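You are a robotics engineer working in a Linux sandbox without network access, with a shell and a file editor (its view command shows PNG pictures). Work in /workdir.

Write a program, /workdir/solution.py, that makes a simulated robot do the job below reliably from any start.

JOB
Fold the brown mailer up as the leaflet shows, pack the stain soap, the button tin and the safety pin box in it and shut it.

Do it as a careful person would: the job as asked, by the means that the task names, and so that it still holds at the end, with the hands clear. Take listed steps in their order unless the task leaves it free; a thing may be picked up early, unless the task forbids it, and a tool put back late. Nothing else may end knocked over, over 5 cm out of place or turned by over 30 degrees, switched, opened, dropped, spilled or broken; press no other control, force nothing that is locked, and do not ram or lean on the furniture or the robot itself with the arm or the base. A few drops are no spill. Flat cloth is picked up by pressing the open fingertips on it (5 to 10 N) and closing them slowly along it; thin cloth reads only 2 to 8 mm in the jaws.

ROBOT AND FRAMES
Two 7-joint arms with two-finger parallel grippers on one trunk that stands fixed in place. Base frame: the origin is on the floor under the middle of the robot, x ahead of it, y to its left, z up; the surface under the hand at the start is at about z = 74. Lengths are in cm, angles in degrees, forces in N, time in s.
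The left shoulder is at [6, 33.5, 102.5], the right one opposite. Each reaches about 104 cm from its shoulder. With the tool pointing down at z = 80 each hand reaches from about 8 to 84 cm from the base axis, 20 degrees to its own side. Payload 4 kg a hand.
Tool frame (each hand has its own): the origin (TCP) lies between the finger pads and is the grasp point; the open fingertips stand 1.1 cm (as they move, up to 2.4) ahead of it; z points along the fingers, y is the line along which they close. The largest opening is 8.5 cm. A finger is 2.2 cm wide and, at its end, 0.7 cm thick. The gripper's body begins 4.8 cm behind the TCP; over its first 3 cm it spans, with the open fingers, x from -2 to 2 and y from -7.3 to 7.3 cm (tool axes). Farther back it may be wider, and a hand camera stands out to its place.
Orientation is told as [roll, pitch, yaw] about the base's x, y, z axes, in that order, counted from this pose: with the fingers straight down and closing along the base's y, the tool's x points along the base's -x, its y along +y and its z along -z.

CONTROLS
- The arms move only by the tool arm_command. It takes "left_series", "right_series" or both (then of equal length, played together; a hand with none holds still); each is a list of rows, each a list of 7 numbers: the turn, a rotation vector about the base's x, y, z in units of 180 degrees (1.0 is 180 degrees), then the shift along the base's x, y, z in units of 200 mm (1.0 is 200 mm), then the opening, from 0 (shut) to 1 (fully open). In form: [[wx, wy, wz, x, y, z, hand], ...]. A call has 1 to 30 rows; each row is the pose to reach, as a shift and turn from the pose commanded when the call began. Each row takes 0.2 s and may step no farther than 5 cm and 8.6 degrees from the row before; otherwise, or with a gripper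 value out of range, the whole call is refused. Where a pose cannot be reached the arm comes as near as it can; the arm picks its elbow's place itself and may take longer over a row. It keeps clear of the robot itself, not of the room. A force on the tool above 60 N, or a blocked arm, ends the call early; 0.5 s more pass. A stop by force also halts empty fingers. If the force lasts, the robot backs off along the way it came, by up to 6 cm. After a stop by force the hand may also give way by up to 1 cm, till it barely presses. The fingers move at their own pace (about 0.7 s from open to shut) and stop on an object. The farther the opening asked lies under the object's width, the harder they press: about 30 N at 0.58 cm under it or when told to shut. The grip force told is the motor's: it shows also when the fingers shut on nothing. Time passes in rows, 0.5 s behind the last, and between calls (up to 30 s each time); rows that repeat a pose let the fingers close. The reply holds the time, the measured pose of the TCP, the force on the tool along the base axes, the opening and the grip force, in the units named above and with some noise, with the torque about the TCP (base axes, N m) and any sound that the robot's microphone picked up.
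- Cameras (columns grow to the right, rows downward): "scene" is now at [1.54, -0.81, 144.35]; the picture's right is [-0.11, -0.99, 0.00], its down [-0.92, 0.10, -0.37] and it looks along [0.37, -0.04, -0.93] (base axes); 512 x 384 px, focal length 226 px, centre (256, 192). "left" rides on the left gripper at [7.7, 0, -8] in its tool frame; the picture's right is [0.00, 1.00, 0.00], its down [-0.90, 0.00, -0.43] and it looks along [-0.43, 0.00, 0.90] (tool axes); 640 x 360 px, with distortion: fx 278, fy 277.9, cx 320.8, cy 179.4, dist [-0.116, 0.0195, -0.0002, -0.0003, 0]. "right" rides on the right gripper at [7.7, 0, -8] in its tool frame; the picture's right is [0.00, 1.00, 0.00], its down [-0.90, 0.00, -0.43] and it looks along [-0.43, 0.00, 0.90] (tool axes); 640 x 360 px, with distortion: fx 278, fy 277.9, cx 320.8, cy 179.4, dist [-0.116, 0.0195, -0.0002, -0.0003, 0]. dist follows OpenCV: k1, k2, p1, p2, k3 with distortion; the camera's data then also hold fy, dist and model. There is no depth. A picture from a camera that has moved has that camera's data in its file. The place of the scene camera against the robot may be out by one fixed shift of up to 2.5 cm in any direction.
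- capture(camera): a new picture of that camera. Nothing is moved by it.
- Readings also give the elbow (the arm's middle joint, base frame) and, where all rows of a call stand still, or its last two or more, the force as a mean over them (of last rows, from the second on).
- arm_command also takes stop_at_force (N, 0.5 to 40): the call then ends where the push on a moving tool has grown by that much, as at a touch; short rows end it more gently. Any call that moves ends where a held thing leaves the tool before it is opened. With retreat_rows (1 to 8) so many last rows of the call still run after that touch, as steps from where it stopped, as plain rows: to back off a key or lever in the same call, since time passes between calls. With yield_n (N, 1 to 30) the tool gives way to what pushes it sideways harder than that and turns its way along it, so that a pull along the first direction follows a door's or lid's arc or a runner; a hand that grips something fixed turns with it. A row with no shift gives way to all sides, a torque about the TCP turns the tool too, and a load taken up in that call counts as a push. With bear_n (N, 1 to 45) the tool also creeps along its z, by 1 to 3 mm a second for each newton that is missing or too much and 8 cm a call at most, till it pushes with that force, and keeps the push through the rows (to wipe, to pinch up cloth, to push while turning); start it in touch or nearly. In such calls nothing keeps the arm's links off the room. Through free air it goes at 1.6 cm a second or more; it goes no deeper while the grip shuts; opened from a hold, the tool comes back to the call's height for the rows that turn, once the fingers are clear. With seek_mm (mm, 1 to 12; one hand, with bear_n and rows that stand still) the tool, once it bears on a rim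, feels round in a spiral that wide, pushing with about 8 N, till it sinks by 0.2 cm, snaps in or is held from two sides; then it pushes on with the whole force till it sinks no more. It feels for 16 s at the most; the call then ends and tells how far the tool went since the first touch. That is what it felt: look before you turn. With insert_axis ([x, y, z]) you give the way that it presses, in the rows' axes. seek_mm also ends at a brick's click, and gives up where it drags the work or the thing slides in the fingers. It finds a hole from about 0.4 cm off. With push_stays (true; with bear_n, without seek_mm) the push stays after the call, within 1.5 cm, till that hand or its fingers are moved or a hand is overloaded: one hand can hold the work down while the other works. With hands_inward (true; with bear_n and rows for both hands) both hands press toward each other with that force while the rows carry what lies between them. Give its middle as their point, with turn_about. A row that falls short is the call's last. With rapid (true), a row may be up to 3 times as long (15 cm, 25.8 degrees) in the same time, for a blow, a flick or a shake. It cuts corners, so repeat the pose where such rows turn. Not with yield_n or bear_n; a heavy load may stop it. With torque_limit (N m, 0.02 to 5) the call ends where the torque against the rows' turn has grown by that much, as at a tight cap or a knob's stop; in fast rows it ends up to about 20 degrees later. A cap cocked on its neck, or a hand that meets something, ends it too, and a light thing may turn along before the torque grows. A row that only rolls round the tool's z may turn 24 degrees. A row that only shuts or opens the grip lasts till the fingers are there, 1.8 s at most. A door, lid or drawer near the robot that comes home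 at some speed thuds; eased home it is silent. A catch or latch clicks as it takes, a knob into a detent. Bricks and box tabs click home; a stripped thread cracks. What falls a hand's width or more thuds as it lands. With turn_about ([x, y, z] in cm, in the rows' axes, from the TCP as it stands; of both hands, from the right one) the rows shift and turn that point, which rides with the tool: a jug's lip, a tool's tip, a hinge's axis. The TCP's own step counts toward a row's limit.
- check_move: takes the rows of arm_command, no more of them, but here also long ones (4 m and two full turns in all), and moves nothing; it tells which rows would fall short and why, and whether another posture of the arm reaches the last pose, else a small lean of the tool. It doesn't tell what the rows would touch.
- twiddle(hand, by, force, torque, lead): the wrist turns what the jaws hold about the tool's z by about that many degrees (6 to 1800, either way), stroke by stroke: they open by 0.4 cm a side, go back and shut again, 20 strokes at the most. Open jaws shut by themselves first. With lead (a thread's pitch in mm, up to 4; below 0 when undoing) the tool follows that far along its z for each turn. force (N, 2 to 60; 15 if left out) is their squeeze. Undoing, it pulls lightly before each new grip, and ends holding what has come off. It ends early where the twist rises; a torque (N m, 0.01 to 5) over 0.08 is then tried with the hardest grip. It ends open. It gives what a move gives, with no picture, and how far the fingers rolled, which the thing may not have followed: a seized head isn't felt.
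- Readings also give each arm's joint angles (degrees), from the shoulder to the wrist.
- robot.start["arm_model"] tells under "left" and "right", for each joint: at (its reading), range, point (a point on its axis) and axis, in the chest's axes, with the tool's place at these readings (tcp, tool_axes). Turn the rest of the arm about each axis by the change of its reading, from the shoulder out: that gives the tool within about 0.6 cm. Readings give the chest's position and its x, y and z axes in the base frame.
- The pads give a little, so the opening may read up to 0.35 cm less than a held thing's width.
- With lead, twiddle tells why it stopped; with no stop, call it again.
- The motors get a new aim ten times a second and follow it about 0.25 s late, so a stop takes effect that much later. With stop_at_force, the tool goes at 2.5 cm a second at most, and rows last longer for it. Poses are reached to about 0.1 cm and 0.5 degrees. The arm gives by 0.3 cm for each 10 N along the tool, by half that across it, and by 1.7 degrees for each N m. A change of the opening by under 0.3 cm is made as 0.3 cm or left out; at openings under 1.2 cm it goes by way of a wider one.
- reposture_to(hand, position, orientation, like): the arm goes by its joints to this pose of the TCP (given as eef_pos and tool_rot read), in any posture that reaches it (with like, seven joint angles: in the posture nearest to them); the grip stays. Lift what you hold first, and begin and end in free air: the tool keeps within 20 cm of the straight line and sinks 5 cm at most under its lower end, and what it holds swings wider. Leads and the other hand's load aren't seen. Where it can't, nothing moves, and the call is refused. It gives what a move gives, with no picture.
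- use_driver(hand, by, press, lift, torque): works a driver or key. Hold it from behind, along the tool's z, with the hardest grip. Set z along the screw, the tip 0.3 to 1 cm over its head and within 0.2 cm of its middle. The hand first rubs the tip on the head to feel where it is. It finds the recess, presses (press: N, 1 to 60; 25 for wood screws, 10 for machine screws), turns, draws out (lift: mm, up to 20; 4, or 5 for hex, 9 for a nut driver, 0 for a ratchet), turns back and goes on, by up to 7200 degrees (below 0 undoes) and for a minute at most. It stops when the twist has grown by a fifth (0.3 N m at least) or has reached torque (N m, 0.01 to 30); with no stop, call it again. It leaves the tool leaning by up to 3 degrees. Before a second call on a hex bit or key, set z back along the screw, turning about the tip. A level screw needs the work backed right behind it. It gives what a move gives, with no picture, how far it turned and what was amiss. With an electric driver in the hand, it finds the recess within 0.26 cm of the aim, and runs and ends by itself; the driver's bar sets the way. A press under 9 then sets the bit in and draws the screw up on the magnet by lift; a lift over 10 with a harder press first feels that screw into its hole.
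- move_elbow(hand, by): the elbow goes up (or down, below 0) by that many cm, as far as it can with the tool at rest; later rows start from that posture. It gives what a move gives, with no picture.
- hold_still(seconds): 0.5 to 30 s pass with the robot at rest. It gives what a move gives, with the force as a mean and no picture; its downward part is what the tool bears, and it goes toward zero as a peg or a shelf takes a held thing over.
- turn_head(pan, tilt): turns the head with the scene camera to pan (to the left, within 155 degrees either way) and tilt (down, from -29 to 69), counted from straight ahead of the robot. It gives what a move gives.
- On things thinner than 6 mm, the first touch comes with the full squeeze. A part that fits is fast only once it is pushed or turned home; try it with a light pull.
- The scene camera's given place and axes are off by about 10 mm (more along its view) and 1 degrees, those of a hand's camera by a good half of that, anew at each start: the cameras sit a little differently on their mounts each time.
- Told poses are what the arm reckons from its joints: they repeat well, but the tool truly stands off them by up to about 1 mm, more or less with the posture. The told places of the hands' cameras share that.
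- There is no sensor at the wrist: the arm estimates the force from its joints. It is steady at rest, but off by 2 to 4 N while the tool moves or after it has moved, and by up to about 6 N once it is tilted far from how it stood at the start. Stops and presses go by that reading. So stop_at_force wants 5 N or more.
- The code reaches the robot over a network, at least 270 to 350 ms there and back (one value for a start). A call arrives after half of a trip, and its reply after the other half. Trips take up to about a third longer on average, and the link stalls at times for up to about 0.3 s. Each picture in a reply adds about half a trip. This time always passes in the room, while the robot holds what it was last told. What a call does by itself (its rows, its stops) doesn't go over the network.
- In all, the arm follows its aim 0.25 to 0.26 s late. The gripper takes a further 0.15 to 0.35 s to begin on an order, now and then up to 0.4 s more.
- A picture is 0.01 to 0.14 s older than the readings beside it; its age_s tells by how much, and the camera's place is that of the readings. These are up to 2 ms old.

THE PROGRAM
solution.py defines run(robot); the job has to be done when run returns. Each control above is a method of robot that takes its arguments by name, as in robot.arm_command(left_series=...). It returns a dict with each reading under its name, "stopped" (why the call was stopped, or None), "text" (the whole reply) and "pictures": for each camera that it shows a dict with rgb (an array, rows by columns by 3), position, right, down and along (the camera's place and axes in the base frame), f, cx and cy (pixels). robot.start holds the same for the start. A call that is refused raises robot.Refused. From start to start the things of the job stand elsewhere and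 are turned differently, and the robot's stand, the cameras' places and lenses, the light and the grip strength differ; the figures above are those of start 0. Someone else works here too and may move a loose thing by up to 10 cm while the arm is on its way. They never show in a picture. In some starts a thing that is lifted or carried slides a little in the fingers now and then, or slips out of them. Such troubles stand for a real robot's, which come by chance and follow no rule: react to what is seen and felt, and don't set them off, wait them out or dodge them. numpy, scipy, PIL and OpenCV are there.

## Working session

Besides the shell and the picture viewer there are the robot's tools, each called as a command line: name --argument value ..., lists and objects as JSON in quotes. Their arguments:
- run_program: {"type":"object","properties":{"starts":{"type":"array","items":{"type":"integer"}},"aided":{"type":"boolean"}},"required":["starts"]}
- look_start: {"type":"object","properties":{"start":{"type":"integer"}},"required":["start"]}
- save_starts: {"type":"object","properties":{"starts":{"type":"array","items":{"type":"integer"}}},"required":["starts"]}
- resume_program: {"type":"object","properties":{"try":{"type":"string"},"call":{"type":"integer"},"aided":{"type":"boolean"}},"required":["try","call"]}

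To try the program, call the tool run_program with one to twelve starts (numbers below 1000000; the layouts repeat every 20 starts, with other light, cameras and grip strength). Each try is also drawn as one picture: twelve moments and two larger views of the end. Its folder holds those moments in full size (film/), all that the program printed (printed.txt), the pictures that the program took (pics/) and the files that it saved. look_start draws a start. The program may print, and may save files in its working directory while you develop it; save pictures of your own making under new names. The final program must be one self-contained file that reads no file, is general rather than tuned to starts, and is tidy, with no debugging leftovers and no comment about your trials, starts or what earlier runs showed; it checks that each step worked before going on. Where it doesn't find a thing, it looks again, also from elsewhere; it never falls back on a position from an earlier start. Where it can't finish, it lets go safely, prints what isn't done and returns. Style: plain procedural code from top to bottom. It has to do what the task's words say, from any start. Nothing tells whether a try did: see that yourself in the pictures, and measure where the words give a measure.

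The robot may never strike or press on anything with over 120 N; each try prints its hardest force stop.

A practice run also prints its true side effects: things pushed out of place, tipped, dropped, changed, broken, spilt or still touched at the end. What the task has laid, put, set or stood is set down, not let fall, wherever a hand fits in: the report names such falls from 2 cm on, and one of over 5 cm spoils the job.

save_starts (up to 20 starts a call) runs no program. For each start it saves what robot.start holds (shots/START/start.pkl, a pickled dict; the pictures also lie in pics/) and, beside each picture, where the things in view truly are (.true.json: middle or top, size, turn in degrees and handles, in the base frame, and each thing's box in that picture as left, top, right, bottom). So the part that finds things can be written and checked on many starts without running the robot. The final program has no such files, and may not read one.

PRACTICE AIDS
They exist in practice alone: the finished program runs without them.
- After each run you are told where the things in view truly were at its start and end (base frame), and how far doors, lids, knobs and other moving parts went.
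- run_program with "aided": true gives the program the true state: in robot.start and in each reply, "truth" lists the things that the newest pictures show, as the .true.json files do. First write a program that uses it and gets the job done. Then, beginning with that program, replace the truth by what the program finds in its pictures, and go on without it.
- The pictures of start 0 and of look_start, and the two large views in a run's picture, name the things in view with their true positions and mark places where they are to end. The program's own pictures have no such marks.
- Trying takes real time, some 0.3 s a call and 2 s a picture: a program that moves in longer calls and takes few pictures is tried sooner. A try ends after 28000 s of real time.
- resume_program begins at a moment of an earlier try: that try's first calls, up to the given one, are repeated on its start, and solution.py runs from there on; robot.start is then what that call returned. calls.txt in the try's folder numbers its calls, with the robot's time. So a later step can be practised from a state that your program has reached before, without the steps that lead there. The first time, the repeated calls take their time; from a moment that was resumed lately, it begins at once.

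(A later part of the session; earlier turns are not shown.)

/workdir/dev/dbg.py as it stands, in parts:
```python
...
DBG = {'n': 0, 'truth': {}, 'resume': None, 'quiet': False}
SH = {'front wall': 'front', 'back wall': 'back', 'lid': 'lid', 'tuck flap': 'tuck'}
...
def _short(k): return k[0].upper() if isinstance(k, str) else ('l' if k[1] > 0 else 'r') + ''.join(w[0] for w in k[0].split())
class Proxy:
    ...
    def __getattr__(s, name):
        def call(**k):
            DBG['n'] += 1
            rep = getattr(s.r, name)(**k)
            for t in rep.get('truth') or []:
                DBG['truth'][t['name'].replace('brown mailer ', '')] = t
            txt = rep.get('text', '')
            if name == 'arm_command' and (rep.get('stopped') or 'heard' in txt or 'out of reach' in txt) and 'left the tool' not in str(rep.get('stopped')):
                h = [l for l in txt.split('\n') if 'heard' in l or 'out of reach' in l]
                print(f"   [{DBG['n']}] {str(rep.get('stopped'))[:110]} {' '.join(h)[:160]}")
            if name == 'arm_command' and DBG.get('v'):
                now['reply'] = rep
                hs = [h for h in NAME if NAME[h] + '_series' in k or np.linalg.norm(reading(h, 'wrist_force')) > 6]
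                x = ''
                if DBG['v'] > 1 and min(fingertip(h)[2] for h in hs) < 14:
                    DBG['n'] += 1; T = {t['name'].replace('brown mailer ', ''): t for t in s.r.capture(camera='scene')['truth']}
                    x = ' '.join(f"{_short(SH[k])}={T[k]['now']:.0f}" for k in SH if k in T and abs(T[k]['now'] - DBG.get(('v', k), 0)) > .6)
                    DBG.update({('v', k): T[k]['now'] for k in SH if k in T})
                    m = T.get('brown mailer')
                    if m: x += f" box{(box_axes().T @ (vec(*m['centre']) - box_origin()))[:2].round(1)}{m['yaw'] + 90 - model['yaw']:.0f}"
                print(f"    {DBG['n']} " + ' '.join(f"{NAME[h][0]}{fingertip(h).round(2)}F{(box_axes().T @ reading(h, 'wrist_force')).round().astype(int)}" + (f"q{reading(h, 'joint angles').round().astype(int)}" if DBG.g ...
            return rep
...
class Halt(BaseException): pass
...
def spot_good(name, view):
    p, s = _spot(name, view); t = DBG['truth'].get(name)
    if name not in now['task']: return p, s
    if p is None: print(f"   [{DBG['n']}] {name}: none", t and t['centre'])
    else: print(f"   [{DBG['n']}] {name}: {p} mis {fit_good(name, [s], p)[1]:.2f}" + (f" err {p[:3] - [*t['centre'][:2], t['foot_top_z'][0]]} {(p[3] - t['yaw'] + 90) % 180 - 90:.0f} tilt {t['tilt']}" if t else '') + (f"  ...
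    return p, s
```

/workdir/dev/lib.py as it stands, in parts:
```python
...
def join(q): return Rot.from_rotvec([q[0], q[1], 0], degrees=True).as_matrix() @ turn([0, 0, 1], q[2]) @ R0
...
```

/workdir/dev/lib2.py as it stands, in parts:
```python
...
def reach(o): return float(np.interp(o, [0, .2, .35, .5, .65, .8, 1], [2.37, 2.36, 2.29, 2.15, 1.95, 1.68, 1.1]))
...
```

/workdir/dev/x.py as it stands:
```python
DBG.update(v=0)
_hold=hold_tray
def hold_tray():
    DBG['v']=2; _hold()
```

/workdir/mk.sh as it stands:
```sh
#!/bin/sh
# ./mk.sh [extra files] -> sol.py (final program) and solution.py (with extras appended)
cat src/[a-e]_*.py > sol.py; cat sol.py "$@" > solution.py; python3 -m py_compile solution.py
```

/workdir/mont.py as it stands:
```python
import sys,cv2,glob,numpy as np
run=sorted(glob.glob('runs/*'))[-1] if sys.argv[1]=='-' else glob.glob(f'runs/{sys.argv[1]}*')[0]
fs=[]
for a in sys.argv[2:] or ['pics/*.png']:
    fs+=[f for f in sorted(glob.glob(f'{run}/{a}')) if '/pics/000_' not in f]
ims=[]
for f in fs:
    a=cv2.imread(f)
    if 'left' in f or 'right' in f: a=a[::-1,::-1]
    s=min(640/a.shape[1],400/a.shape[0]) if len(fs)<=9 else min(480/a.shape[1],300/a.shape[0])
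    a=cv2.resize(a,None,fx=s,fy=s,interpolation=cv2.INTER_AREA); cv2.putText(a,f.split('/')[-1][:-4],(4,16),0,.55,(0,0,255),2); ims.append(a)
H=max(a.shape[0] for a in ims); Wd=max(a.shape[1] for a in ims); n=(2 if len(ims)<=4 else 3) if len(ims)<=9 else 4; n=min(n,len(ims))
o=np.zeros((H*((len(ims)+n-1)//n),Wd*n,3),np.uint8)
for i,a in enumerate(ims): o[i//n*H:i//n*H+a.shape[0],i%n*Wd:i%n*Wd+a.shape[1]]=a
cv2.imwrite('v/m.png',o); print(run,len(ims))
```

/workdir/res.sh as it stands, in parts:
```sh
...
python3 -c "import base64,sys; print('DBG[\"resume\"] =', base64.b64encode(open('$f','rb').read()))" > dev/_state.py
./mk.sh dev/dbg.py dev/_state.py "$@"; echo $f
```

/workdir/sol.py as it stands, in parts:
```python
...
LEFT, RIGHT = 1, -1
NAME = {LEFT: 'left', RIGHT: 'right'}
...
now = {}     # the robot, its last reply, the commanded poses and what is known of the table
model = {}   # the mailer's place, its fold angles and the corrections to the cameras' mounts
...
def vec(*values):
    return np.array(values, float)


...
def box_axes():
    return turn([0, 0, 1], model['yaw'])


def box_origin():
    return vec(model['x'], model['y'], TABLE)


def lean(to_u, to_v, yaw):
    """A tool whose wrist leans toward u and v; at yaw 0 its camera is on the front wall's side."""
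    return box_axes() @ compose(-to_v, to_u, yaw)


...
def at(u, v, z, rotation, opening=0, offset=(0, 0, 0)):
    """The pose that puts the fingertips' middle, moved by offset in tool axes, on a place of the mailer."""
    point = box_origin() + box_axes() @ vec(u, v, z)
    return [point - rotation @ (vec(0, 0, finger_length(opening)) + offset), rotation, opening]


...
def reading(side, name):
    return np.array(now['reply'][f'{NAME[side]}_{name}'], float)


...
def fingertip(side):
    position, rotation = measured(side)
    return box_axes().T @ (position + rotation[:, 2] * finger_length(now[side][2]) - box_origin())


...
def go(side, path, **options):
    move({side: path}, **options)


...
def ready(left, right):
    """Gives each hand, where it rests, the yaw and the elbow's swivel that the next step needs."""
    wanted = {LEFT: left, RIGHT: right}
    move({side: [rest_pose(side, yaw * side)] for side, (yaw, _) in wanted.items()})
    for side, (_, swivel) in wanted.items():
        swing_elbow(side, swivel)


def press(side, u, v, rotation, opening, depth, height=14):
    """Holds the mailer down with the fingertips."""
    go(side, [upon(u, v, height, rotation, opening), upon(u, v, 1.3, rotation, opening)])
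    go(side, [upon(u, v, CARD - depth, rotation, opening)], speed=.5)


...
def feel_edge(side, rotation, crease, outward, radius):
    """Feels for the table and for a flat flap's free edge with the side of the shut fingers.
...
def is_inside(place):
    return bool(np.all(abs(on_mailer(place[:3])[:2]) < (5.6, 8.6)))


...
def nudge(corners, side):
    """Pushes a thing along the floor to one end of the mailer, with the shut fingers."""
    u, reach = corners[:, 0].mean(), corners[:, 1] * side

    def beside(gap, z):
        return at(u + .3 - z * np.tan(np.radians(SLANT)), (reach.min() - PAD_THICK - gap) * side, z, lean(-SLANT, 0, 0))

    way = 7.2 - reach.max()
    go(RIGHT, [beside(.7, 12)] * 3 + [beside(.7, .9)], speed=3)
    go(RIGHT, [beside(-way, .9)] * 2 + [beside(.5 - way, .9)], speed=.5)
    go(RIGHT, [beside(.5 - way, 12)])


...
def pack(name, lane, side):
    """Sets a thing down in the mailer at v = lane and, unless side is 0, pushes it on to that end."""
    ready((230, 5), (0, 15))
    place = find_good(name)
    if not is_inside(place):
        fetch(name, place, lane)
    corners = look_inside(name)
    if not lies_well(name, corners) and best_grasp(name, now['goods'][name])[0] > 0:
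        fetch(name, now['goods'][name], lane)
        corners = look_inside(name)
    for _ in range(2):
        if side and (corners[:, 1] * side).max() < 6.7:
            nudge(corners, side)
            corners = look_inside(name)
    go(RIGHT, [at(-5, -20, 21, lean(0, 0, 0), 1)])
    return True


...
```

```bash
cd /workdir; head -24 runs/075_start2/printed.txt | cut -c1-150; cp -r src src_075; ls -la --time-style=full-iso runs | tail -12 | cut -c35-; ls -l --time-style=full-iso runs/075_start2/solution.py runs/075_start2/printed.txt dev/x.py | cut -c25-
```

```text
packing the stain soap @497 t=1226
   [502] stain soap: [ 47.91 -26.13  74.32  59.53] mis 0.06 err [ 0.41 -0.23 -0.58] -0 tilt 0
   [505] stain soap: [ 47.62 -25.86  74.78  58.48] mis 0.06 err [ 0.12  0.04 -0.12] -2 tilt 0
   [507] stain soap: [ 47.84 -25.64  74.65  59.69] mis 0.02 err [ 0.34  0.26 -0.25] -0 tilt 0
   [509] stopped in row 12 (right hand): the force on the tool changed by as much as was asked; the commanded pose now  
   [518] stopped in row 10 (right hand): the force on the tool changed by as much as was asked; the commanded pose now  
   [523] stain soap: [43.16  7.26 74.    2.14] mis 0.07 err [ 0.26 -0.14 -0.3 ] 0 tilt 0 box [ 0.55 -2.78  0.  ]
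   [529] stain soap: [43.43  3.97 73.77  0.31] mis 0.09 err [ 0.43 -0.23 -0.53] -1 tilt 0 box [ 0.68 -6.06 -0.23]
packing the button tin @530 t=1306
   [534] button tin: [ 40.06 -20.92  75.14 149.5 ] mis 0.07 err [-0.04 -0.12  0.24] -87 tilt 0
   [536] button tin: [ 40.15 -20.85  74.9  118.22] mis 0.04 err [ 0.05 -0.05  0.  ] 62 tilt 0
   [538] button tin: [ 40.22 -20.97  74.74  99.55] mis 0.04 err [ 0.12 -0.17 -0.16] 44 tilt 0
   [540] stopped in row 12 (right hand): the force on the tool changed by as much as was asked; the commanded pose now  
   [548] stopped in row 10 (right hand): the force on the tool changed by as much as was asked; the commanded pose now  
   [553] button tin: [ 43.    12.21  73.96 162.41] mis 0.08 err [ 0.2   0.01 -0.34] 44 tilt 0 box [ 0.53  2.12 -0.04]
   [559] button tin: [42.88 15.22 74.4  53.87] mis 0.05 err [-0.02 -0.08  0.1 ] -66 tilt 0 box [0.48 5.14 0.4 ]
packing the safety pin box @560 t=1358
   [564] safety pin box: [ 54.94 -30.95  74.49  48.85] mis 0.07 err [ 0.34 -0.25 -0.41] -2 tilt 0
   [566] safety pin box: [ 54.31 -31.02  74.5   50.89] mis 0.03 err [-0.29 -0.32 -0.4 ] -0 tilt 0
   [568] safety pin box: [ 54.44 -30.93  74.75  50.79] mis 0.02 err [-0.16 -0.23 -0.15] -0 tilt 0
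   [570] stopped in row 12 (right hand): the force on the tool changed by as much as was asked; the commanded pose now  
   [578] stopped in row 10 (right hand): the force on the tool changed by as much as was asked; the commanded pose now  
   [583] safety pin box: [43.3   9.48 74.08  1.24] mis 0.07 err [ 0.2  -0.12 -0.22] 0 tilt 0 box [ 0.76 -0.59  0.08]
shutting the lid @584 t=1406
6-12-27 20:42:58.045469433 +0000 064_start0
6-12-27 20:46:11.521460745 +0000 065_start0
6-12-27 20:52:07.241444770 +0000 066_start0
6-12-27 20:56:39.161432558 +0000 067_start0
6-12-27 21:04:26.281411580 +0000 068_start1
6-12-27 21:20:57.225367078 +0000 069_start2
6-12-27 21:35:42.581327318 +0000 070_start2
6-12-27 21:53:50.485278461 +0000 071_start2
6-12-27 22:20:07.881207622 +0000 072_start2
6-12-27 22:27:31.713187690 +0000 073_start2
6-12-27 22:33:36.121171325 +0000 074_start2
6-12-27 22:44:52.885140932 +0000 075_start2
     73 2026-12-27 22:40:01.329154026 +0000 dev/x.py
   3961 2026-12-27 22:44:13.789142688 +0000 runs/075_start2/printed.txt
 381728 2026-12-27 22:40:14.801153421 +0000 runs/075_start2/solution.py
```

View /workdir/runs/075_start2/film.png

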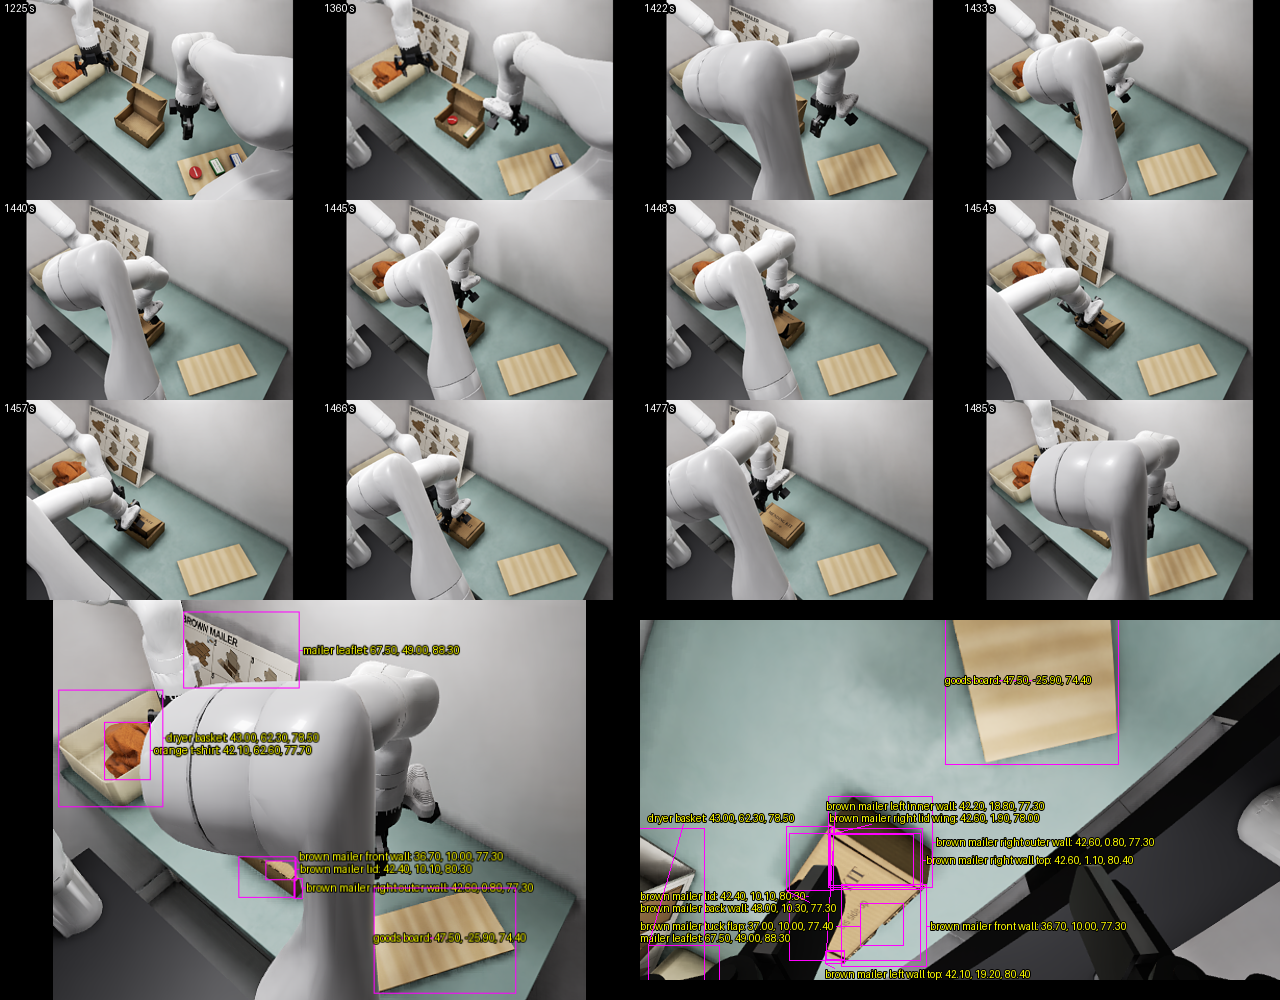

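```bash
cd /workdir && python3 - <<'EOF'
from dev.ed import *
sub(D,"way = 7.2 - reach.max()","way = 7 - reach.max()")
sub(D,".max() < 6.7:",".max() < 6.8:")
s=open('dev/dbg.py').read()
s=s.replace("and 'left the tool' not in str(rep.get('stopped')):","and ('left the tool' not in str(rep.get('stopped')) or 'pack' in now['task']) and ('as much as' not in str(rep.get('stopped')) or 'heard' in txt):")
s=s.replace("""    if name not in now['task']: return p, s
""","""    if name not in now['task']: return p, s
    if p is not None and t and np.linalg.norm(p[:2] - t['centre'][:2]) < .7 and not is_inside(p): return p, s
""")
open('dev/dbg.py','w').write(s)
EOF
./mk.sh dev/dbg.py
```

```text
(no output)
```

run_program --starts '[20,26,29,34]' --aided true

```text
start 20: the program ran to its end; ended at 772 s after 282 calls; force stops 0; side effects: none; picture: runs/076_start20/film.png
truly, at the start (base frame, cm): brown mailer middle [33.7, 11.9, 74.1], turned -116.0 degrees; stain soap middle [37.2, -19.4, 75.7], turned -80.0 degrees; brown mailer inside top [34.1, 11.7, 74.3], turned -116.0 degrees; button tin middle [28.2, -20.4, 75.7], turned -84.0 degrees; safety pin box middle [45.6, -18.4, 75.7], turned -89.0 degrees; brown mailer left back ear middle [46.5, 18.5, 74.1], turned to 0.0 degrees (shut 90.0, open 0.0); brown mailer left lid wing middle [54.0, 13.7, 74.1], turned to 0.0 degrees (shut 90.0, open 0.0); brown mailer left wall top middle [40.7, 26.3, 74.1], turned to 0.0 degrees (shut 90.0, open 0.0); brown mailer left outer wall middle [39.2, 23.1, 74.1], turned to -0.0 degrees (shut 90.0, open 0.0); brown mailer left inner wall middle [42.2, 29.4, 74.1], turned to 0.0 degrees (shut 90.0, open 0.0); brown mailer back wall middle [41.7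, 8.0, 74.1], turned to -0.0 degrees (shut 90.0, open 0.0); brown mailer lid middle [49.4, 4.3, 74.1], turned to -0.0 degrees (shut 90.0, open 0.0); brown mailer left front ear middle [30.9, 26.0, 74.1], turned to -0.0 degrees (shut 90.0, open 0.0); brown mailer tuck flap middle [56.9, 0.7, 74.1], turned to -0.0 degrees (shut 90.0, open 0.0); brown mailer front wall middle [25.8, 15.7, 74.1], turned to 0.0 degrees (shut 90.0, open 0.0); goods board middle [37.2, -19.4, 74.4], turned -84.0 degrees
truly, at the end (base frame, cm): brown mailer middle [38.2, 13.1, 74.1], turned -76.0 degrees; stain soap middle [37.2, -19.4, 75.7], turned -80.0 degrees; brown mailer inside top [38.6, 13.2, 74.3], turned -76.0 degrees; button tin middle [28.2, -20.4, 75.7], turned -84.0 degrees; safety pin box middle [45.6, -18.4, 75.7], turned -89.0 degrees; brown mailer right lid wing middle [51.0, 5.5, 84.8], turned to 0.1 degrees (shut 90.0, open 0.0); brown mailer left lid wing middle [45.8, 25.9, 84.8], turned to 1.3 degrees (shut 90.0, open 0.0); brown mailer right inner wall middle [43.0, -5.7, 74.2], turned to -0.1 degrees (shut 90.0, open 0.0); brown mailer right wall top middle [42.2, -2.4, 74.2], turned to 0.8 degrees (shut 90.0, open 0.0); brown mailer right front ear middle [34.3, 0.2, 76.8], turned to -1.0 degrees (shut 90.0, open 0.0); brown mailer right back ear middle [47.4, 3.6, 77.0], turned to -0.9 degrees (shut 90.0, open 0.0); brown mailer left inner wall middle [33.4, 31.9, 74.2], turned to -0.1 degrees (shut 90.0, open 0.0); brown mailer left back ear middle [41.3, 25.7, 77.1], turned to 8.2 degrees (shut 90.0, open 0.0); brown mailer left front ear middle [31.4, 20.7, 78.0], turned to 87.4 degrees (shut 90.0, open 0.0); brown mailer left wall top middle [34.3, 28.6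, 74.2], turned to 0.6 degrees (shut 90.0, open 0.0); brown mailer right outer wall middle [41.3, 1.0, 74.2], turned to 0.0 degrees (shut 90.0, open 0.0)
truly, parts that move: brown mailer left back ear turns from 90 (shut) to 0 (open) degrees: 0 at the start, -7 to 21.3 on the way, 8.2 at the end; brown mailer left lid wing turns from 90 (shut) to 0 (open) degrees: 0 at the start, 0 to 2.1 on the way, 1.3 at the end; brown mailer left wall top turns from 90 (shut) to 0 (open) degrees: 0 at the start, 0 to 1.5 on the way, 0.6 at the end; brown mailer left outer wall turns from 90 (shut) to 0 (open) degrees: -0 at the start, -1.7 to 0.7 on the way, 0.1 at the end; brown mailer left inner wall turns from 90 (shut) to 0 (open) degrees: 0 at the start, -0.1 to 0 on the way, -0.1 at the end; brown mailer back wall turns from 90 (shut) to 0 (open) degrees: -0 at the start, -0 to 138.3 on the way, 74 at the end; brown mailer lid turns from 90 (shut) to 0 (open) degrees: -0 at the start, -36.4 to 26.7 on the way, -18.4 at the end; brown mailer left front ear turns from 90 (shut) to 0 (open) degrees: -0 at the start, -2 to 148.1 on the way, 87.4 at the end
  survey [22] 33.7 11.9 -25.9 err 0.02 0.01 0.1 sh0.94  |
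  edge 19.75
squaring the blank @22 t=54
  [32] 34.1 12.8 -9.1 err 0.04 0.12 -0.1 sh0.98  |
  [41] 34.3 12.9 -4.0 err -0.02 0.04 -0.0 sh0.98  |
  [50] 34.3 12.9 -3.1 err -0.03 0.12 -0.1 sh0.98  |
  [60] 34.3 12.9 -2.6 err -0.01 0.09 0.4 sh0.98  |
  [69] 34.3 12.9 -2.3 err -0.01 0.07 -0.3 sh0.98  |
folding the front wall @69 t=163
  [90] 34.8 12.8 -1.5 err -0.01 0.00 -0.5 sh0.98  |
  [110] 35.4 12.7 -0.6 err 0.02 0.02 -0.6 sh0.98  | F70
pulling the blank forward @110 t=282
  [121] 31.6 12.6 0.2 err 0.00 -0.04 0.2 sh0.98  |
  [132] 30.9 12.5 0.1 err -0.00 -0.01 0.1 sh0.98  |
lifting the lid @132 t=334
   [154] None left hand out of reach, approached as far as the arm can: row 3 (row 3: the arm would meet the other arm; short by 0.3 cm and 0.0 degrees)
lifting the lid: a pose is out of reach
  [168] 30.9 12.6 0.6 err -0.02 -0.05 -0.4 sh0.96 F=70 |
  [197] 30.8 12.7 0.7 err 0.06 0.09 -0.3 sh0.94  | B36 L12 T3
folding the back wall @197 t=497
  [214] 30.7 12.7 0.8 err -0.03 0.11 -0.2 sh0.92  | B76 L-14 T0
pushing the blank back @214 t=569
  [224] 38.3 15.0 -0.6 err -0.03 0.11 0.4 sh0.94  | B72 L-16
  [234] 39.4 15.4 -0.5 err -0.01 0.08 -0.5 sh0.94  | T2
folding the left ears @234 t=620
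  [253] 37.8 12.9 14.1 err -0.05 0.08 0.1 sh0.84 lbe=8(84) | F63 B76 T1 lfe-6 lbe84
   [257] stopped in row 8 (left hand): the arm was blocked; the commanded pose is now the measured one 
folding the left ears: stopped in row 8 (left hand): the arm was blocked; the commanded pose is now the measured one
  [266] 38.0 12.9 14.2 err -0.01 -0.08 0.2 sh0.82 lfe=88(-6) lbe=8(84) | T-1
   [271] None left hand out of reach, approached as far as the arm can: row 8 (row 8: joint 4 at its end (1 is at the shoulder); short by 3.3 cm and 0.0 degrees)
folding the left ears: a pose is out of reach
  [280] 38.3 13.0 14.3 err 0.06 -0.11 0.3 sh0.82 lfe=87(-6) lbe=8(84) | B73
Not done, from folding the left ears on: it failed three times
end @282 t=772

start 26: the program ran to its end; ended at 456 s after 184 calls; force stops 0; side effects: none; picture: runs/076_start26/film.png
truly, at the start (base frame, cm): brown mailer middle [44.3, 23.7, 74.2], turned -120.0 degrees; stain soap middle [42.0, -6.6, 75.8], turned 100.0 degrees; brown mailer inside top [44.6, 23.5, 74.3], turned -120.0 degrees; button tin middle [50.9, -5.6, 75.8], turned 96.0 degrees; safety pin box middle [33.5, -7.5, 75.8], turned 91.0 degrees; brown mailer back wall middle [51.9, 19.3, 74.2], turned to -0.0 degrees (shut 90.0, open 0.0); brown mailer left outer wall middle [50.5, 34.5, 74.2], turned to -0.0 degrees (shut 90.0, open 0.0); brown mailer left back ear middle [57.5, 29.3, 74.2], turned to -0.0 degrees (shut 90.0, open 0.0); brown mailer front wall middle [36.7, 28.1, 74.2], turned to 0.0 degrees (shut 90.0, open 0.0); brown mailer left wall top middle [52.3, 37.5, 74.2], turned to 0.0 degrees (shut 90.0, open 0.0); brown mailer left front ear middle [42.5, 38.0, 74.2], turned to -0.0 degrees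 (shut 90.0, open 0.0); brown mailer left inner wall middle [54.0, 40.5, 74.2], turned to 0.0 degrees (shut 90.0, open 0.0); goods board middle [42.0, -6.6, 74.5], turned 96.0 degrees; brown mailer lid middle [59.4, 14.9, 74.2], turned to -0.0 degrees (shut 90.0, open 0.0); brown mailer right outer wall middle [38.0, 12.9, 74.2], turned to 0.0 degrees (shut 90.0, open 0.0); brown mailer right back ear middle [46.0, 9.4, 74.2], turned to -0.0 degrees (shut 90.0, open 0.0)
truly, at the end (base frame, cm): brown mailer middle [34.4, 25.2, 74.2], turned -90.0 degrees; stain soap middle [42.0, -6.6, 75.7], turned 100.0 degrees; brown mailer inside top [34.8, 25.2, 74.3], turned -90.0 degrees; button tin middle [50.9, -5.6, 75.7], turned 96.0 degrees; safety pin box middle [33.5, -7.5, 75.7], turned 91.0 degrees; brown mailer right inner wall middle [34.5, 5.8, 74.2], turned to -0.1 degrees (shut 90.0, open 0.0); brown mailer left inner wall middle [34.4, 44.6, 74.2], turned to -0.0 degrees (shut 90.0, open 0.0); brown mailer right wall top middle [34.5, 9.2, 74.2], turned to 0.6 degrees (shut 90.0, open 0.0); brown mailer right front ear middle [27.7, 13.7, 77.0], turned to -1.1 degrees (shut 90.0, open 0.0); brown mailer left wall top middle [34.4, 41.2, 74.2], turned to 0.8 degrees (shut 90.0, open 0.0); brown mailer left front ear middle [27.7, 36.7, 77.0], turned to -1.1 degrees (shut 90.0, open 0.0); brown mailer right outer wall middle [34.5, 12.7, 74.2], turned to 0.0 degrees (shut 90.0, open 0.0); brown mailer left outer wall middle [34.4, 37.7, 74.2], turned to 0.0 degrees (shut 90.0, open 0.0); goods board middle [42.0, -6.6, 74.4], turned 96.0 degrees; brown mailer right back ear middle [43.1, 13.7, 74.2], turned to 0.5 degrees (shut 90.0, open 0.0); brown mailer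 left back ear middle [43.1, 36.7, 74.2], turned to 0.2 degrees (shut 90.0, open 0.0)
truly, parts that move: brown mailer back wall turns from 90 (shut) to 0 (open) degrees: -0 at the start, -0 to 5.3 on the way, 0 at the end; brown mailer left outer wall turns from 90 (shut) to 0 (open) degrees: -0 at the start, -0.1 to 0.1 on the way, 0 at the end; brown mailer left back ear turns from 90 (shut) to 0 (open) degrees: -0 at the start, -0 to 0.2 on the way, 0.2 at the end; brown mailer front wall turns from 90 (shut) to 0 (open) degrees: 0 at the start, 0 to 135.8 on the way, 69.7 at the end; brown mailer left wall top turns from 90 (shut) to 0 (open) degrees: 0 at the start, 0 to 0.9 on the way, 0.8 at the end; brown mailer left front ear turns from 90 (shut) to 0 (open) degrees: -0 at the start, -2.1 to 0.1 on the way, -1.1 at the end; brown mailer left inner wall turns from 90 (shut) to 0 (open) degrees: 0 at the start, 0 to 0 on the way, -0 at the end; brown mailer lid turns from 90 (shut) to 0 (open) degrees: -0 at the start, -0.2 to 26.8 on the way, 10.2 at the end
  survey [23] 44.2 23.8 -29.7 err -0.07 0.06 0.3 sh0.96  |
  edge 24.75
squaring the blank @23 t=58
  [34] 40.4 24.5 -17.6 err -0.01 0.14 0.4 sh0.98  |
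  [43] 39.7 25.5 -4.1 err 0.03 0.07 -0.1 sh0.98  |
  [53] 39.7 25.5 -1.3 err 0.03 0.14 0.7 sh0.98  |
folding the front wall @53 t=134
  [74] 40.2 25.6 -0.5 err -0.07 0.07 0.5 sh0.98  | F70
pulling the blank forward @74 t=197
  [85] 35.4 25.2 -0.1 err 0.01 0.09 -0.1 sh0.98  |
  [94] 34.5 25.1 -0.0 err -0.01 0.12 -0.0 sh0.98  | F68
lifting the lid @94 t=246
   [111] None right hand out of reach, approached as far as the arm can: row 5 (row 5: the arm would meet the other arm; short by 0.4 cm and 2.0 degrees)
lifting the lid: a pose is out of reach
  [121] 34.5 25.2 0.1 err -0.01 0.07 0.1 sh0.75  |
   [137] None right hand out of reach, approached as far as the arm can: row 5 (row 5: the arm would meet the other arm; short by 1.3 cm and 5.0 degrees)
lifting the lid: a pose is out of reach
  [151] 34.4 25.3 0.4 err -0.05 0.20 0.4 sh0.96 F=70 |
   [169] None right hand out of reach, approached as far as the arm can: row 4 (row 4: the arm would meet the other arm; short by 0.7 cm and 3.0 degrees)
lifting the lid: a pose is out of reach
  [182] 34.4 25.3 0.6 err 0.03 0.13 0.6 sh0.96  |
Not done, from lifting the lid on: it failed three times
end @184 t=456

start 29: the program ran to its end; ended at 873 s after 293 calls; force stops 0; side effects: none; picture: runs/076_start29/film.png
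truly, at the start (base frame, cm): brown mailer middle [39.8, 9.0, 74.1], turned -106.0 degrees; stain soap middle [47.1, -29.6, 75.7], turned -117.0 degrees; brown mailer inside top [40.2, 8.8, 74.3], turned -106.0 degrees; button tin middle [39.3, -25.0, 75.7], turned -121.0 degrees; safety pin box middle [54.4, -33.9, 75.7], turned -126.0 degrees; goods board middle [47.1, -29.6, 74.4], turned -121.0 degrees; brown mailer back wall middle [48.3, 6.5, 74.1], turned to -0.0 degrees (shut 90.0, open 0.0); brown mailer left back ear middle [51.3, 17.6, 74.1], turned to 0.0 degrees (shut 90.0, open 0.0); brown mailer lid middle [56.6, 4.1, 74.1], turned to -0.0 degrees (shut 90.0, open 0.0); brown mailer right back ear middle [44.9, -4.5, 74.1], turned to 0.0 degrees (shut 90.0, open 0.0); brown mailer left outer wall middle [43.2, 21.0, 74.1], turned to -0.0 degrees (shut 90.0, open 0.0); brown mailer right outer wall middle [36.3, -3.1, 74.1], turned to -0.0 degrees (shut 90.0, open 0.0); brown mailer front wall middle [31.4, 11.4, 74.1], turned to 0.0 degrees (shut 90.0, open 0.0); brown mailer left lid wing middle [59.5, 14.2, 74.1], turned to 0.0 degrees (shut 90.0, open 0.0); brown mailer right lid wing middle [53.7, -6.0, 74.1], turned to 0.0 degrees (shut 90.0, open 0.0); brown mailer left wall top middle [44.2, 24.3, 74.1], turned to 0.0 degrees (shut 90.0, open 0.0)
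truly, at the end (base frame, cm): brown mailer middle [45.5, 12.4, 74.1], turned -65.0 degrees; stain soap middle [47.1, -29.6, 75.7], turned -117.0 degrees; brown mailer inside top [45.9, 12.6, 74.3], turned -65.0 degrees; button tin middle [39.3, -25.0, 75.7], turned -121.0 degrees; safety pin box middle [54.4, -33.9, 75.7], turned -126.0 degrees; brown mailer right inner wall middle [52.2, -1.7, 81.4], turned to 1.2 degrees (shut 90.0, open 0.0); brown mailer right wall top middle [51.8, -0.8, 78.1], turned to 37.0 degrees (shut 90.0, open 0.0); brown mailer right lid wing middle [60.2, 7.7, 84.4], turned to 0.1 degrees (shut 90.0, open 0.0); brown mailer left inner wall middle [37.6, 29.3, 76.5], turned to 1.2 degrees (shut 90.0, open 0.0); brown mailer left lid wing middle [51.2, 26.7, 84.4], turned to 0.1 degrees (shut 90.0, open 0.0); brown mailer right outer wall middle [50.7, 1.7, 76.0], turned to 35.1 degrees (shut 90.0, open 0.0); brown mailer right front ear middle [45.3, 2.1, 77.9], turned to 84.5 degrees (shut 90.0, open 0.0); brown mailer right back ear middle [53.4, 6.0, 77.8], turned to 86.2 degrees (shut 90.0, open 0.0); brown mailer left wall top middle [38.7, 26.8, 74.4], turned to 36.9 degrees (shut 90.0, open 0.0); brown mailer left front ear middle [37.4, 18.7, 77.9], turned to 85.8 degrees (shut 90.0, open 0.0); brown mailer left back ear middle [45.6, 22.4, 77.8], turned to 91.2 degrees (shut 90.0, open 0.0)
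truly, parts that move: brown mailer back wall turns from 90 (shut) to 0 (open) degrees: -0 at the start, -0 to 138.4 on the way, 70.1 at the end; brown mailer left back ear turns from 90 (shut) to 0 (open) degrees: 0 at the start, -7.2 to 155.4 on the way, 91.2 at the end; brown mailer lid turns from 90 (shut) to 0 (open) degrees: -0 at the start, -37 to 28.9 on the way, -17.8 at the end; brown mailer right back ear turns from 90 (shut) to 0 (open) degrees: 0 at the start, -7.2 to 146.7 on the way, 86.2 at the end; brown mailer left outer wall turns from 90 (shut) to 0 (open) degrees: -0 at the start, -0.1 to 9.9 on the way, 0 at the end; brown mailer right outer wall turns from 90 (shut) to 0 (open) degrees: -0 at the start, -0.1 to 38.2 on the way, 35.1 at the end; brown mailer front wall turns from 90 (shut) to 0 (open) degrees: 0 at the start, 0 to 136.6 on the way, 64.9 at the end; brown mailer left lid wing turns from 90 (shut) to 0 (open) degrees: 0 at the start, 0 to 0.2 on the way, 0.1 at the end
  survey [23] 39.8 9.0 -16.0 err 0.02 -0.00 0.0 sh0.95  |
  edge 24.75
squaring the blank @23 t=59
  [33] 40.0 7.7 -3.0 err 0.07 0.12 0.0 sh0.98  |
  [42] 39.9 7.6 -1.3 err 0.07 0.07 -0.3 sh0.98  |
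folding the front wall @42 t=104
  [63] 40.5 7.5 -0.5 err 0.07 0.01 -0.5 sh0.98  | F70
pulling the blank forward @63 t=167
  [74] 35.3 9.7 0.1 err 0.01 0.05 0.1 sh0.98 F=70 | F67
  [84] 34.4 10.0 -0.3 err 0.00 0.03 -0.3 sh0.97  |
lifting the lid @84 t=216
  [112] 34.5 10.2 -0.0 err 0.00 0.11 -0.0 sh0.96  | F65 B35 L14
folding the back wall @112 t=295
  [129] 34.4 10.2 -0.2 err 0.04 0.11 -0.2 sh0.92  | B75 L-15 T-2
pushing the blank back @129 t=368
  [140] 42.6 8.6 0.2 err 0.03 0.02 0.2 sh0.94  | F68 B71
folding the left ears @140 t=400
  [159] 42.4 9.2 3.0 err -0.01 0.10 -0.0 sh0.94 lfe=86 lbe=92(84) | F64 B66 T-0 lfe84 lbe84
folding the right ears @159 t=476
  [178] 43.9 13.4 23.4 err 0.02 0.04 -0.6 sh0.91 L=-18 rfe=2(84) | F69 T1 rfe84 rbe2
  [192] 44.0 13.4 23.1 err -0.01 0.08 0.1 sh0.96 rbe=87 | F71 B70 lfe82 rfe1 rbe83
  [206] 44.1 13.4 23.0 err -0.00 0.06 -0.0 sh0.96 rfe=85 | F65 T-1 rfe84
raising the right wall @206 t=636
  [228] 44.3 13.5 23.4 err 0.15 0.06 0.4 sh0.94 ro=38 rt=38(78) | L-17 ro38 rt78 ri5
raising the left wall @228 t=701
   [243] stopped in row 9 (left hand): the arm was blocked (upper arm on something outside); the commanded pose is now  
raising the left wall: stopped in row 9 (left hand): the arm was blocked (upper arm on something outside); the commanded pose is now the measured one
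  [252] 44.7 13.5 24.0 err 0.09 0.10 -0.0 sh0.81 lt=37(0) rt=37(78) | lbe86 ro36
raising the left wall: the edge of the card is not felt
  [272] 45.1 13.2 24.7 err 0.08 0.05 -0.3 sh0.82 lt=37(0) ro=36 rt=37(78) |
raising the left wall: the edge of the card is not felt
  [291] 45.6 12.5 25.3 err 0.15 0.08 0.3 sh0.81 lt=37(0) rt=37(78) | F63
Not done, from raising the left wall on: it failed three times
end @293 t=873

start 34: the program ran to its end; ended at 297 s after 103 calls; force stops 0; side effects: none; picture: runs/076_start34/film.png
truly, at the start (base frame, cm): brown mailer middle [36.8, 29.0, 74.1], turned -88.0 degrees; stain soap middle [54.5, -9.3, 75.7], turned 109.0 degrees; brown mailer inside top [37.2, 29.0, 74.3], turned -88.0 degrees; button tin middle [63.1, -7.0, 75.7], turned 105.0 degrees; safety pin box middle [46.2, -11.5, 75.7], turned 100.0 degrees; brown mailer lid middle [54.3, 29.6, 74.1], turned to -0.0 degrees (shut 90.0, open 0.0); brown mailer left lid wing middle [53.9, 40.2, 74.1], turned to 0.0 degrees (shut 90.0, open 0.0); brown mailer back wall middle [45.7, 29.3, 74.1], turned to -0.0 degrees (shut 90.0, open 0.0); brown mailer tuck flap middle [62.5, 29.9, 74.1], turned to -0.0 degrees (shut 90.0, open 0.0); brown mailer left back ear middle [45.1, 40.8, 74.1], turned to 0.0 degrees (shut 90.0, open 0.0); goods board middle [54.5, -9.3, 74.4], turned 105.0 degrees; brown mailer right lid wing middle [54.7, 19.1, 74.1], turned to 0.0 degrees (shut 90.0, open 0.0); brown mailer right back ear middle [45.9, 17.8, 74.1], turned to 0.0 degrees (shut 90.0, open 0.0); brown mailer right inner wall middle [37.6, 9.6, 74.1], turned to 0.0 degrees (shut 90.0, open 0.0); brown mailer left outer wall middle [36.4, 41.5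, 74.1], turned to -0.0 degrees (shut 90.0, open 0.0); brown mailer left wall top middle [36.3, 45.0, 74.1], turned to 0.0 degrees (shut 90.0, open 0.0)
truly, at the end (base frame, cm): brown mailer middle [41.0, 20.2, 74.2], turned -88.0 degrees; stain soap middle [54.5, -9.3, 75.7], turned 109.0 degrees; brown mailer inside top [41.4, 20.3, 74.3], turned -88.0 degrees; button tin middle [63.1, -7.0, 75.7], turned 105.0 degrees; safety pin box middle [46.2, -11.5, 75.7], turned 100.0 degrees; brown mailer left inner wall middle [40.4, 39.7, 74.2], turned to -0.0 degrees (shut 90.0, open 0.0); brown mailer right inner wall middle [41.7, 0.8, 74.2], turned to -0.1 degrees (shut 90.0, open 0.0); brown mailer left wall top middle [40.5, 36.2, 74.2], turned to 0.3 degrees (shut 90.0, open 0.0); brown mailer right wall top middle [41.6, 4.3, 74.2], turned to 0.1 degrees (shut 90.0, open 0.0); brown mailer left outer wall middle [40.6, 32.7, 74.2], turned to 0.1 degrees (shut 90.0, open 0.0); brown mailer right outer wall middle [41.5, 7.8, 74.2], turned to 0.3 degrees (shut 90.0, open 0.0); brown mailer right front ear middle [32.8, 8.5, 74.2], turned to 0.4 degrees (shut 90.0, open 0.0); brown mailer left front ear middle [32.0, 31.4, 74.2], turned to 0.4 degrees (shut 90.0, open 0.0); brown mailer left back ear middle [49.3, 32.0, 74.2], turned to 0.5 degrees (shut 90.0, open 0.0); brown mailer right back ear middle [50.1, 9.0, 74.2], turned to 0.4 degrees (shut 90.0, open 0.0); goods board middle [54.5, -9.3, 74.4], turned 105.0 degrees
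truly, parts that move: brown mailer lid turns from 90 (shut) to 0 (open) degrees: -0 at the start, -0.1 to -0 on the way, -0.1 at the end; brown mailer left lid wing turns from 90 (shut) to 0 (open) degrees: 0 at the start, 0 to 0 on the way, 0 at the end; brown mailer back wall turns from 90 (shut) to 0 (open) degrees: -0 at the start, -0 to 0.1 on the way, 0 at the end; brown mailer tuck flap turns from 90 (shut) to 0 (open) degrees: -0 at the start, -0 to -0 on the way, -0 at the end; brown mailer left back ear turns from 90 (shut) to 0 (open) degrees: 0 at the start, 0 to 0.5 on the way, 0.5 at the end; brown mailer right lid wing turns from 90 (shut) to 0 (open) degrees: 0 at the start, 0 to 0 on the way, 0 at the end; brown mailer right back ear turns from 90 (shut) to 0 (open) degrees: 0 at the start, 0 to 0.4 on the way, 0.4 at the end; brown mailer right inner wall turns from 90 (shut) to 0 (open) degrees: 0 at the start, -0.1 to 0 on the way, -0.1 at the end
  survey [23] 36.8 28.9 2.5 err 0.02 -0.10 0.5 sh0.95  |
  edge 24.75
squaring the blank @23 t=59
  [33] 39.5 21.4 0.7 err 0.08 -0.04 0.7 sh0.98  |
  [42] 39.8 20.2 0.3 err 0.05 -0.07 0.3 sh0.98  |
folding the front wall @42 t=106
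  [63] 40.1 20.2 0.6 err 0.05 -0.07 0.6 sh0.98  | F2
  [82] 40.6 20.2 1.4 err 0.12 -0.04 0.4 sh0.98  |
  [101] 41.1 20.2 2.2 err 0.15 -0.03 0.2 sh0.98  |
Not done, from folding the front wall on: it failed three times
end @103 t=296
```

```bash
cd /workdir; ls -l --time-style=full-iso runs/076*/printed.txt | cut -c30-; python3 mont.py 076_start34 'film/*'
```

```text
 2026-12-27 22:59:29.941773303 +0000 runs/076_start20/printed.txt
 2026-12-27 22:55:16.721187452 +0000 runs/076_start26/printed.txt
 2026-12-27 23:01:06.573508799 +0000 runs/076_start29/printed.txt
 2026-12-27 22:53:32.633117591 +0000 runs/076_start34/printed.txt
runs/076_start34 12
```

View /workdir/v/m.png

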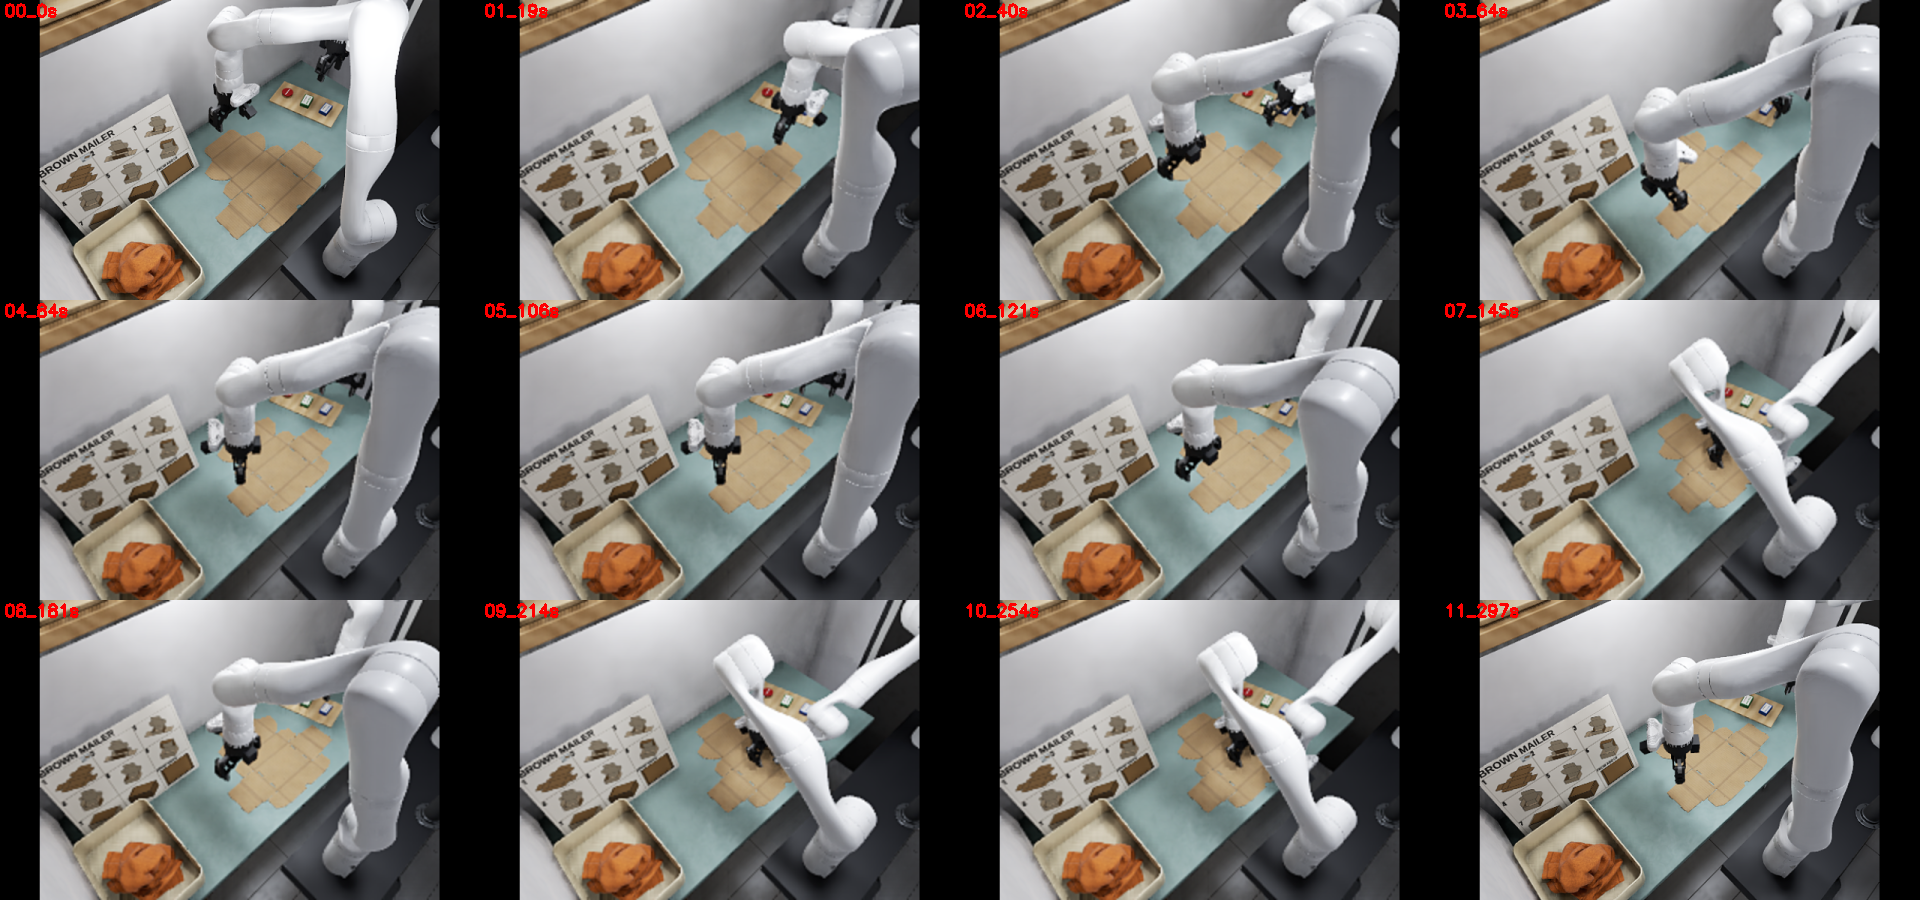

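```bash
cd /workdir && cat >> dev/dbg.py <<'EOF'
def tr():
    T = {t['name'].replace('brown mailer ', ''): t for t in now['robot'].capture(camera='scene').get('truth') or []}
    return T
def trs(*names):
    T = tr(); m = T.get('brown mailer'); inv = {v: k for k, v in SH.items()}
    return ' '.join(f"{_short(n)}={T[inv[n]]['now']:.1f}" if inv[n] in T else f"{_short(n)}=?" for n in names) + (f" box{(box_axes().T @ (vec(*m['centre']) - box_origin()))[:2].round(1)}{(m['yaw'] + 90 - model['yaw'] + 180) % 360 - 180:.0f}" if m else '')
def fs(h): return f"{NAME[h][0]}{fingertip(h).round(2)}F{(box_axes().T @ reading(h, 'wrist_force')).round().astype(int)}"
EOF
cat > dev/x.py <<'EOF'
DBG.update(last='pulling the blank forward')
def fold_front():
    v = -3.5
    ready((180, 15), (0, 15))
    press(LEFT, .5, -2, lean(24, 0, 180), .8, 1.15); print(fs(LEFT), trs('front'))
    go(RIGHT, [at(-11, -17, 18, lean(0, 0, 0))])
    arc = feel_edge(RIGHT, lean(0, 0, 0), vec(-5.65, v), vec(-1, 0), 6.25)
    tip = lambda p: (box_axes().T @ (p[0] + p[1][:, 2] * 2.37 - box_origin())).round(2)
    print('felt', fs(RIGHT), tip(arc(0, 0)))
    go(RIGHT, [arc(0, 1.3)] * 3); print(0, fs(RIGHT), fs(LEFT), trs('front'))
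    for a, b in ((0, 4), (4, 8), (8, 14), (14, 22), (22, 32)):
        go(RIGHT, [arc(angle, 1.3) for angle in range(a + 2, b + 1, 2)]); print(b, fs(RIGHT), fs(LEFT), trs('front'))
    raise Halt()
EOF
./mk.sh dev/dbg.py dev/x.py
```

```text
(no output)
```

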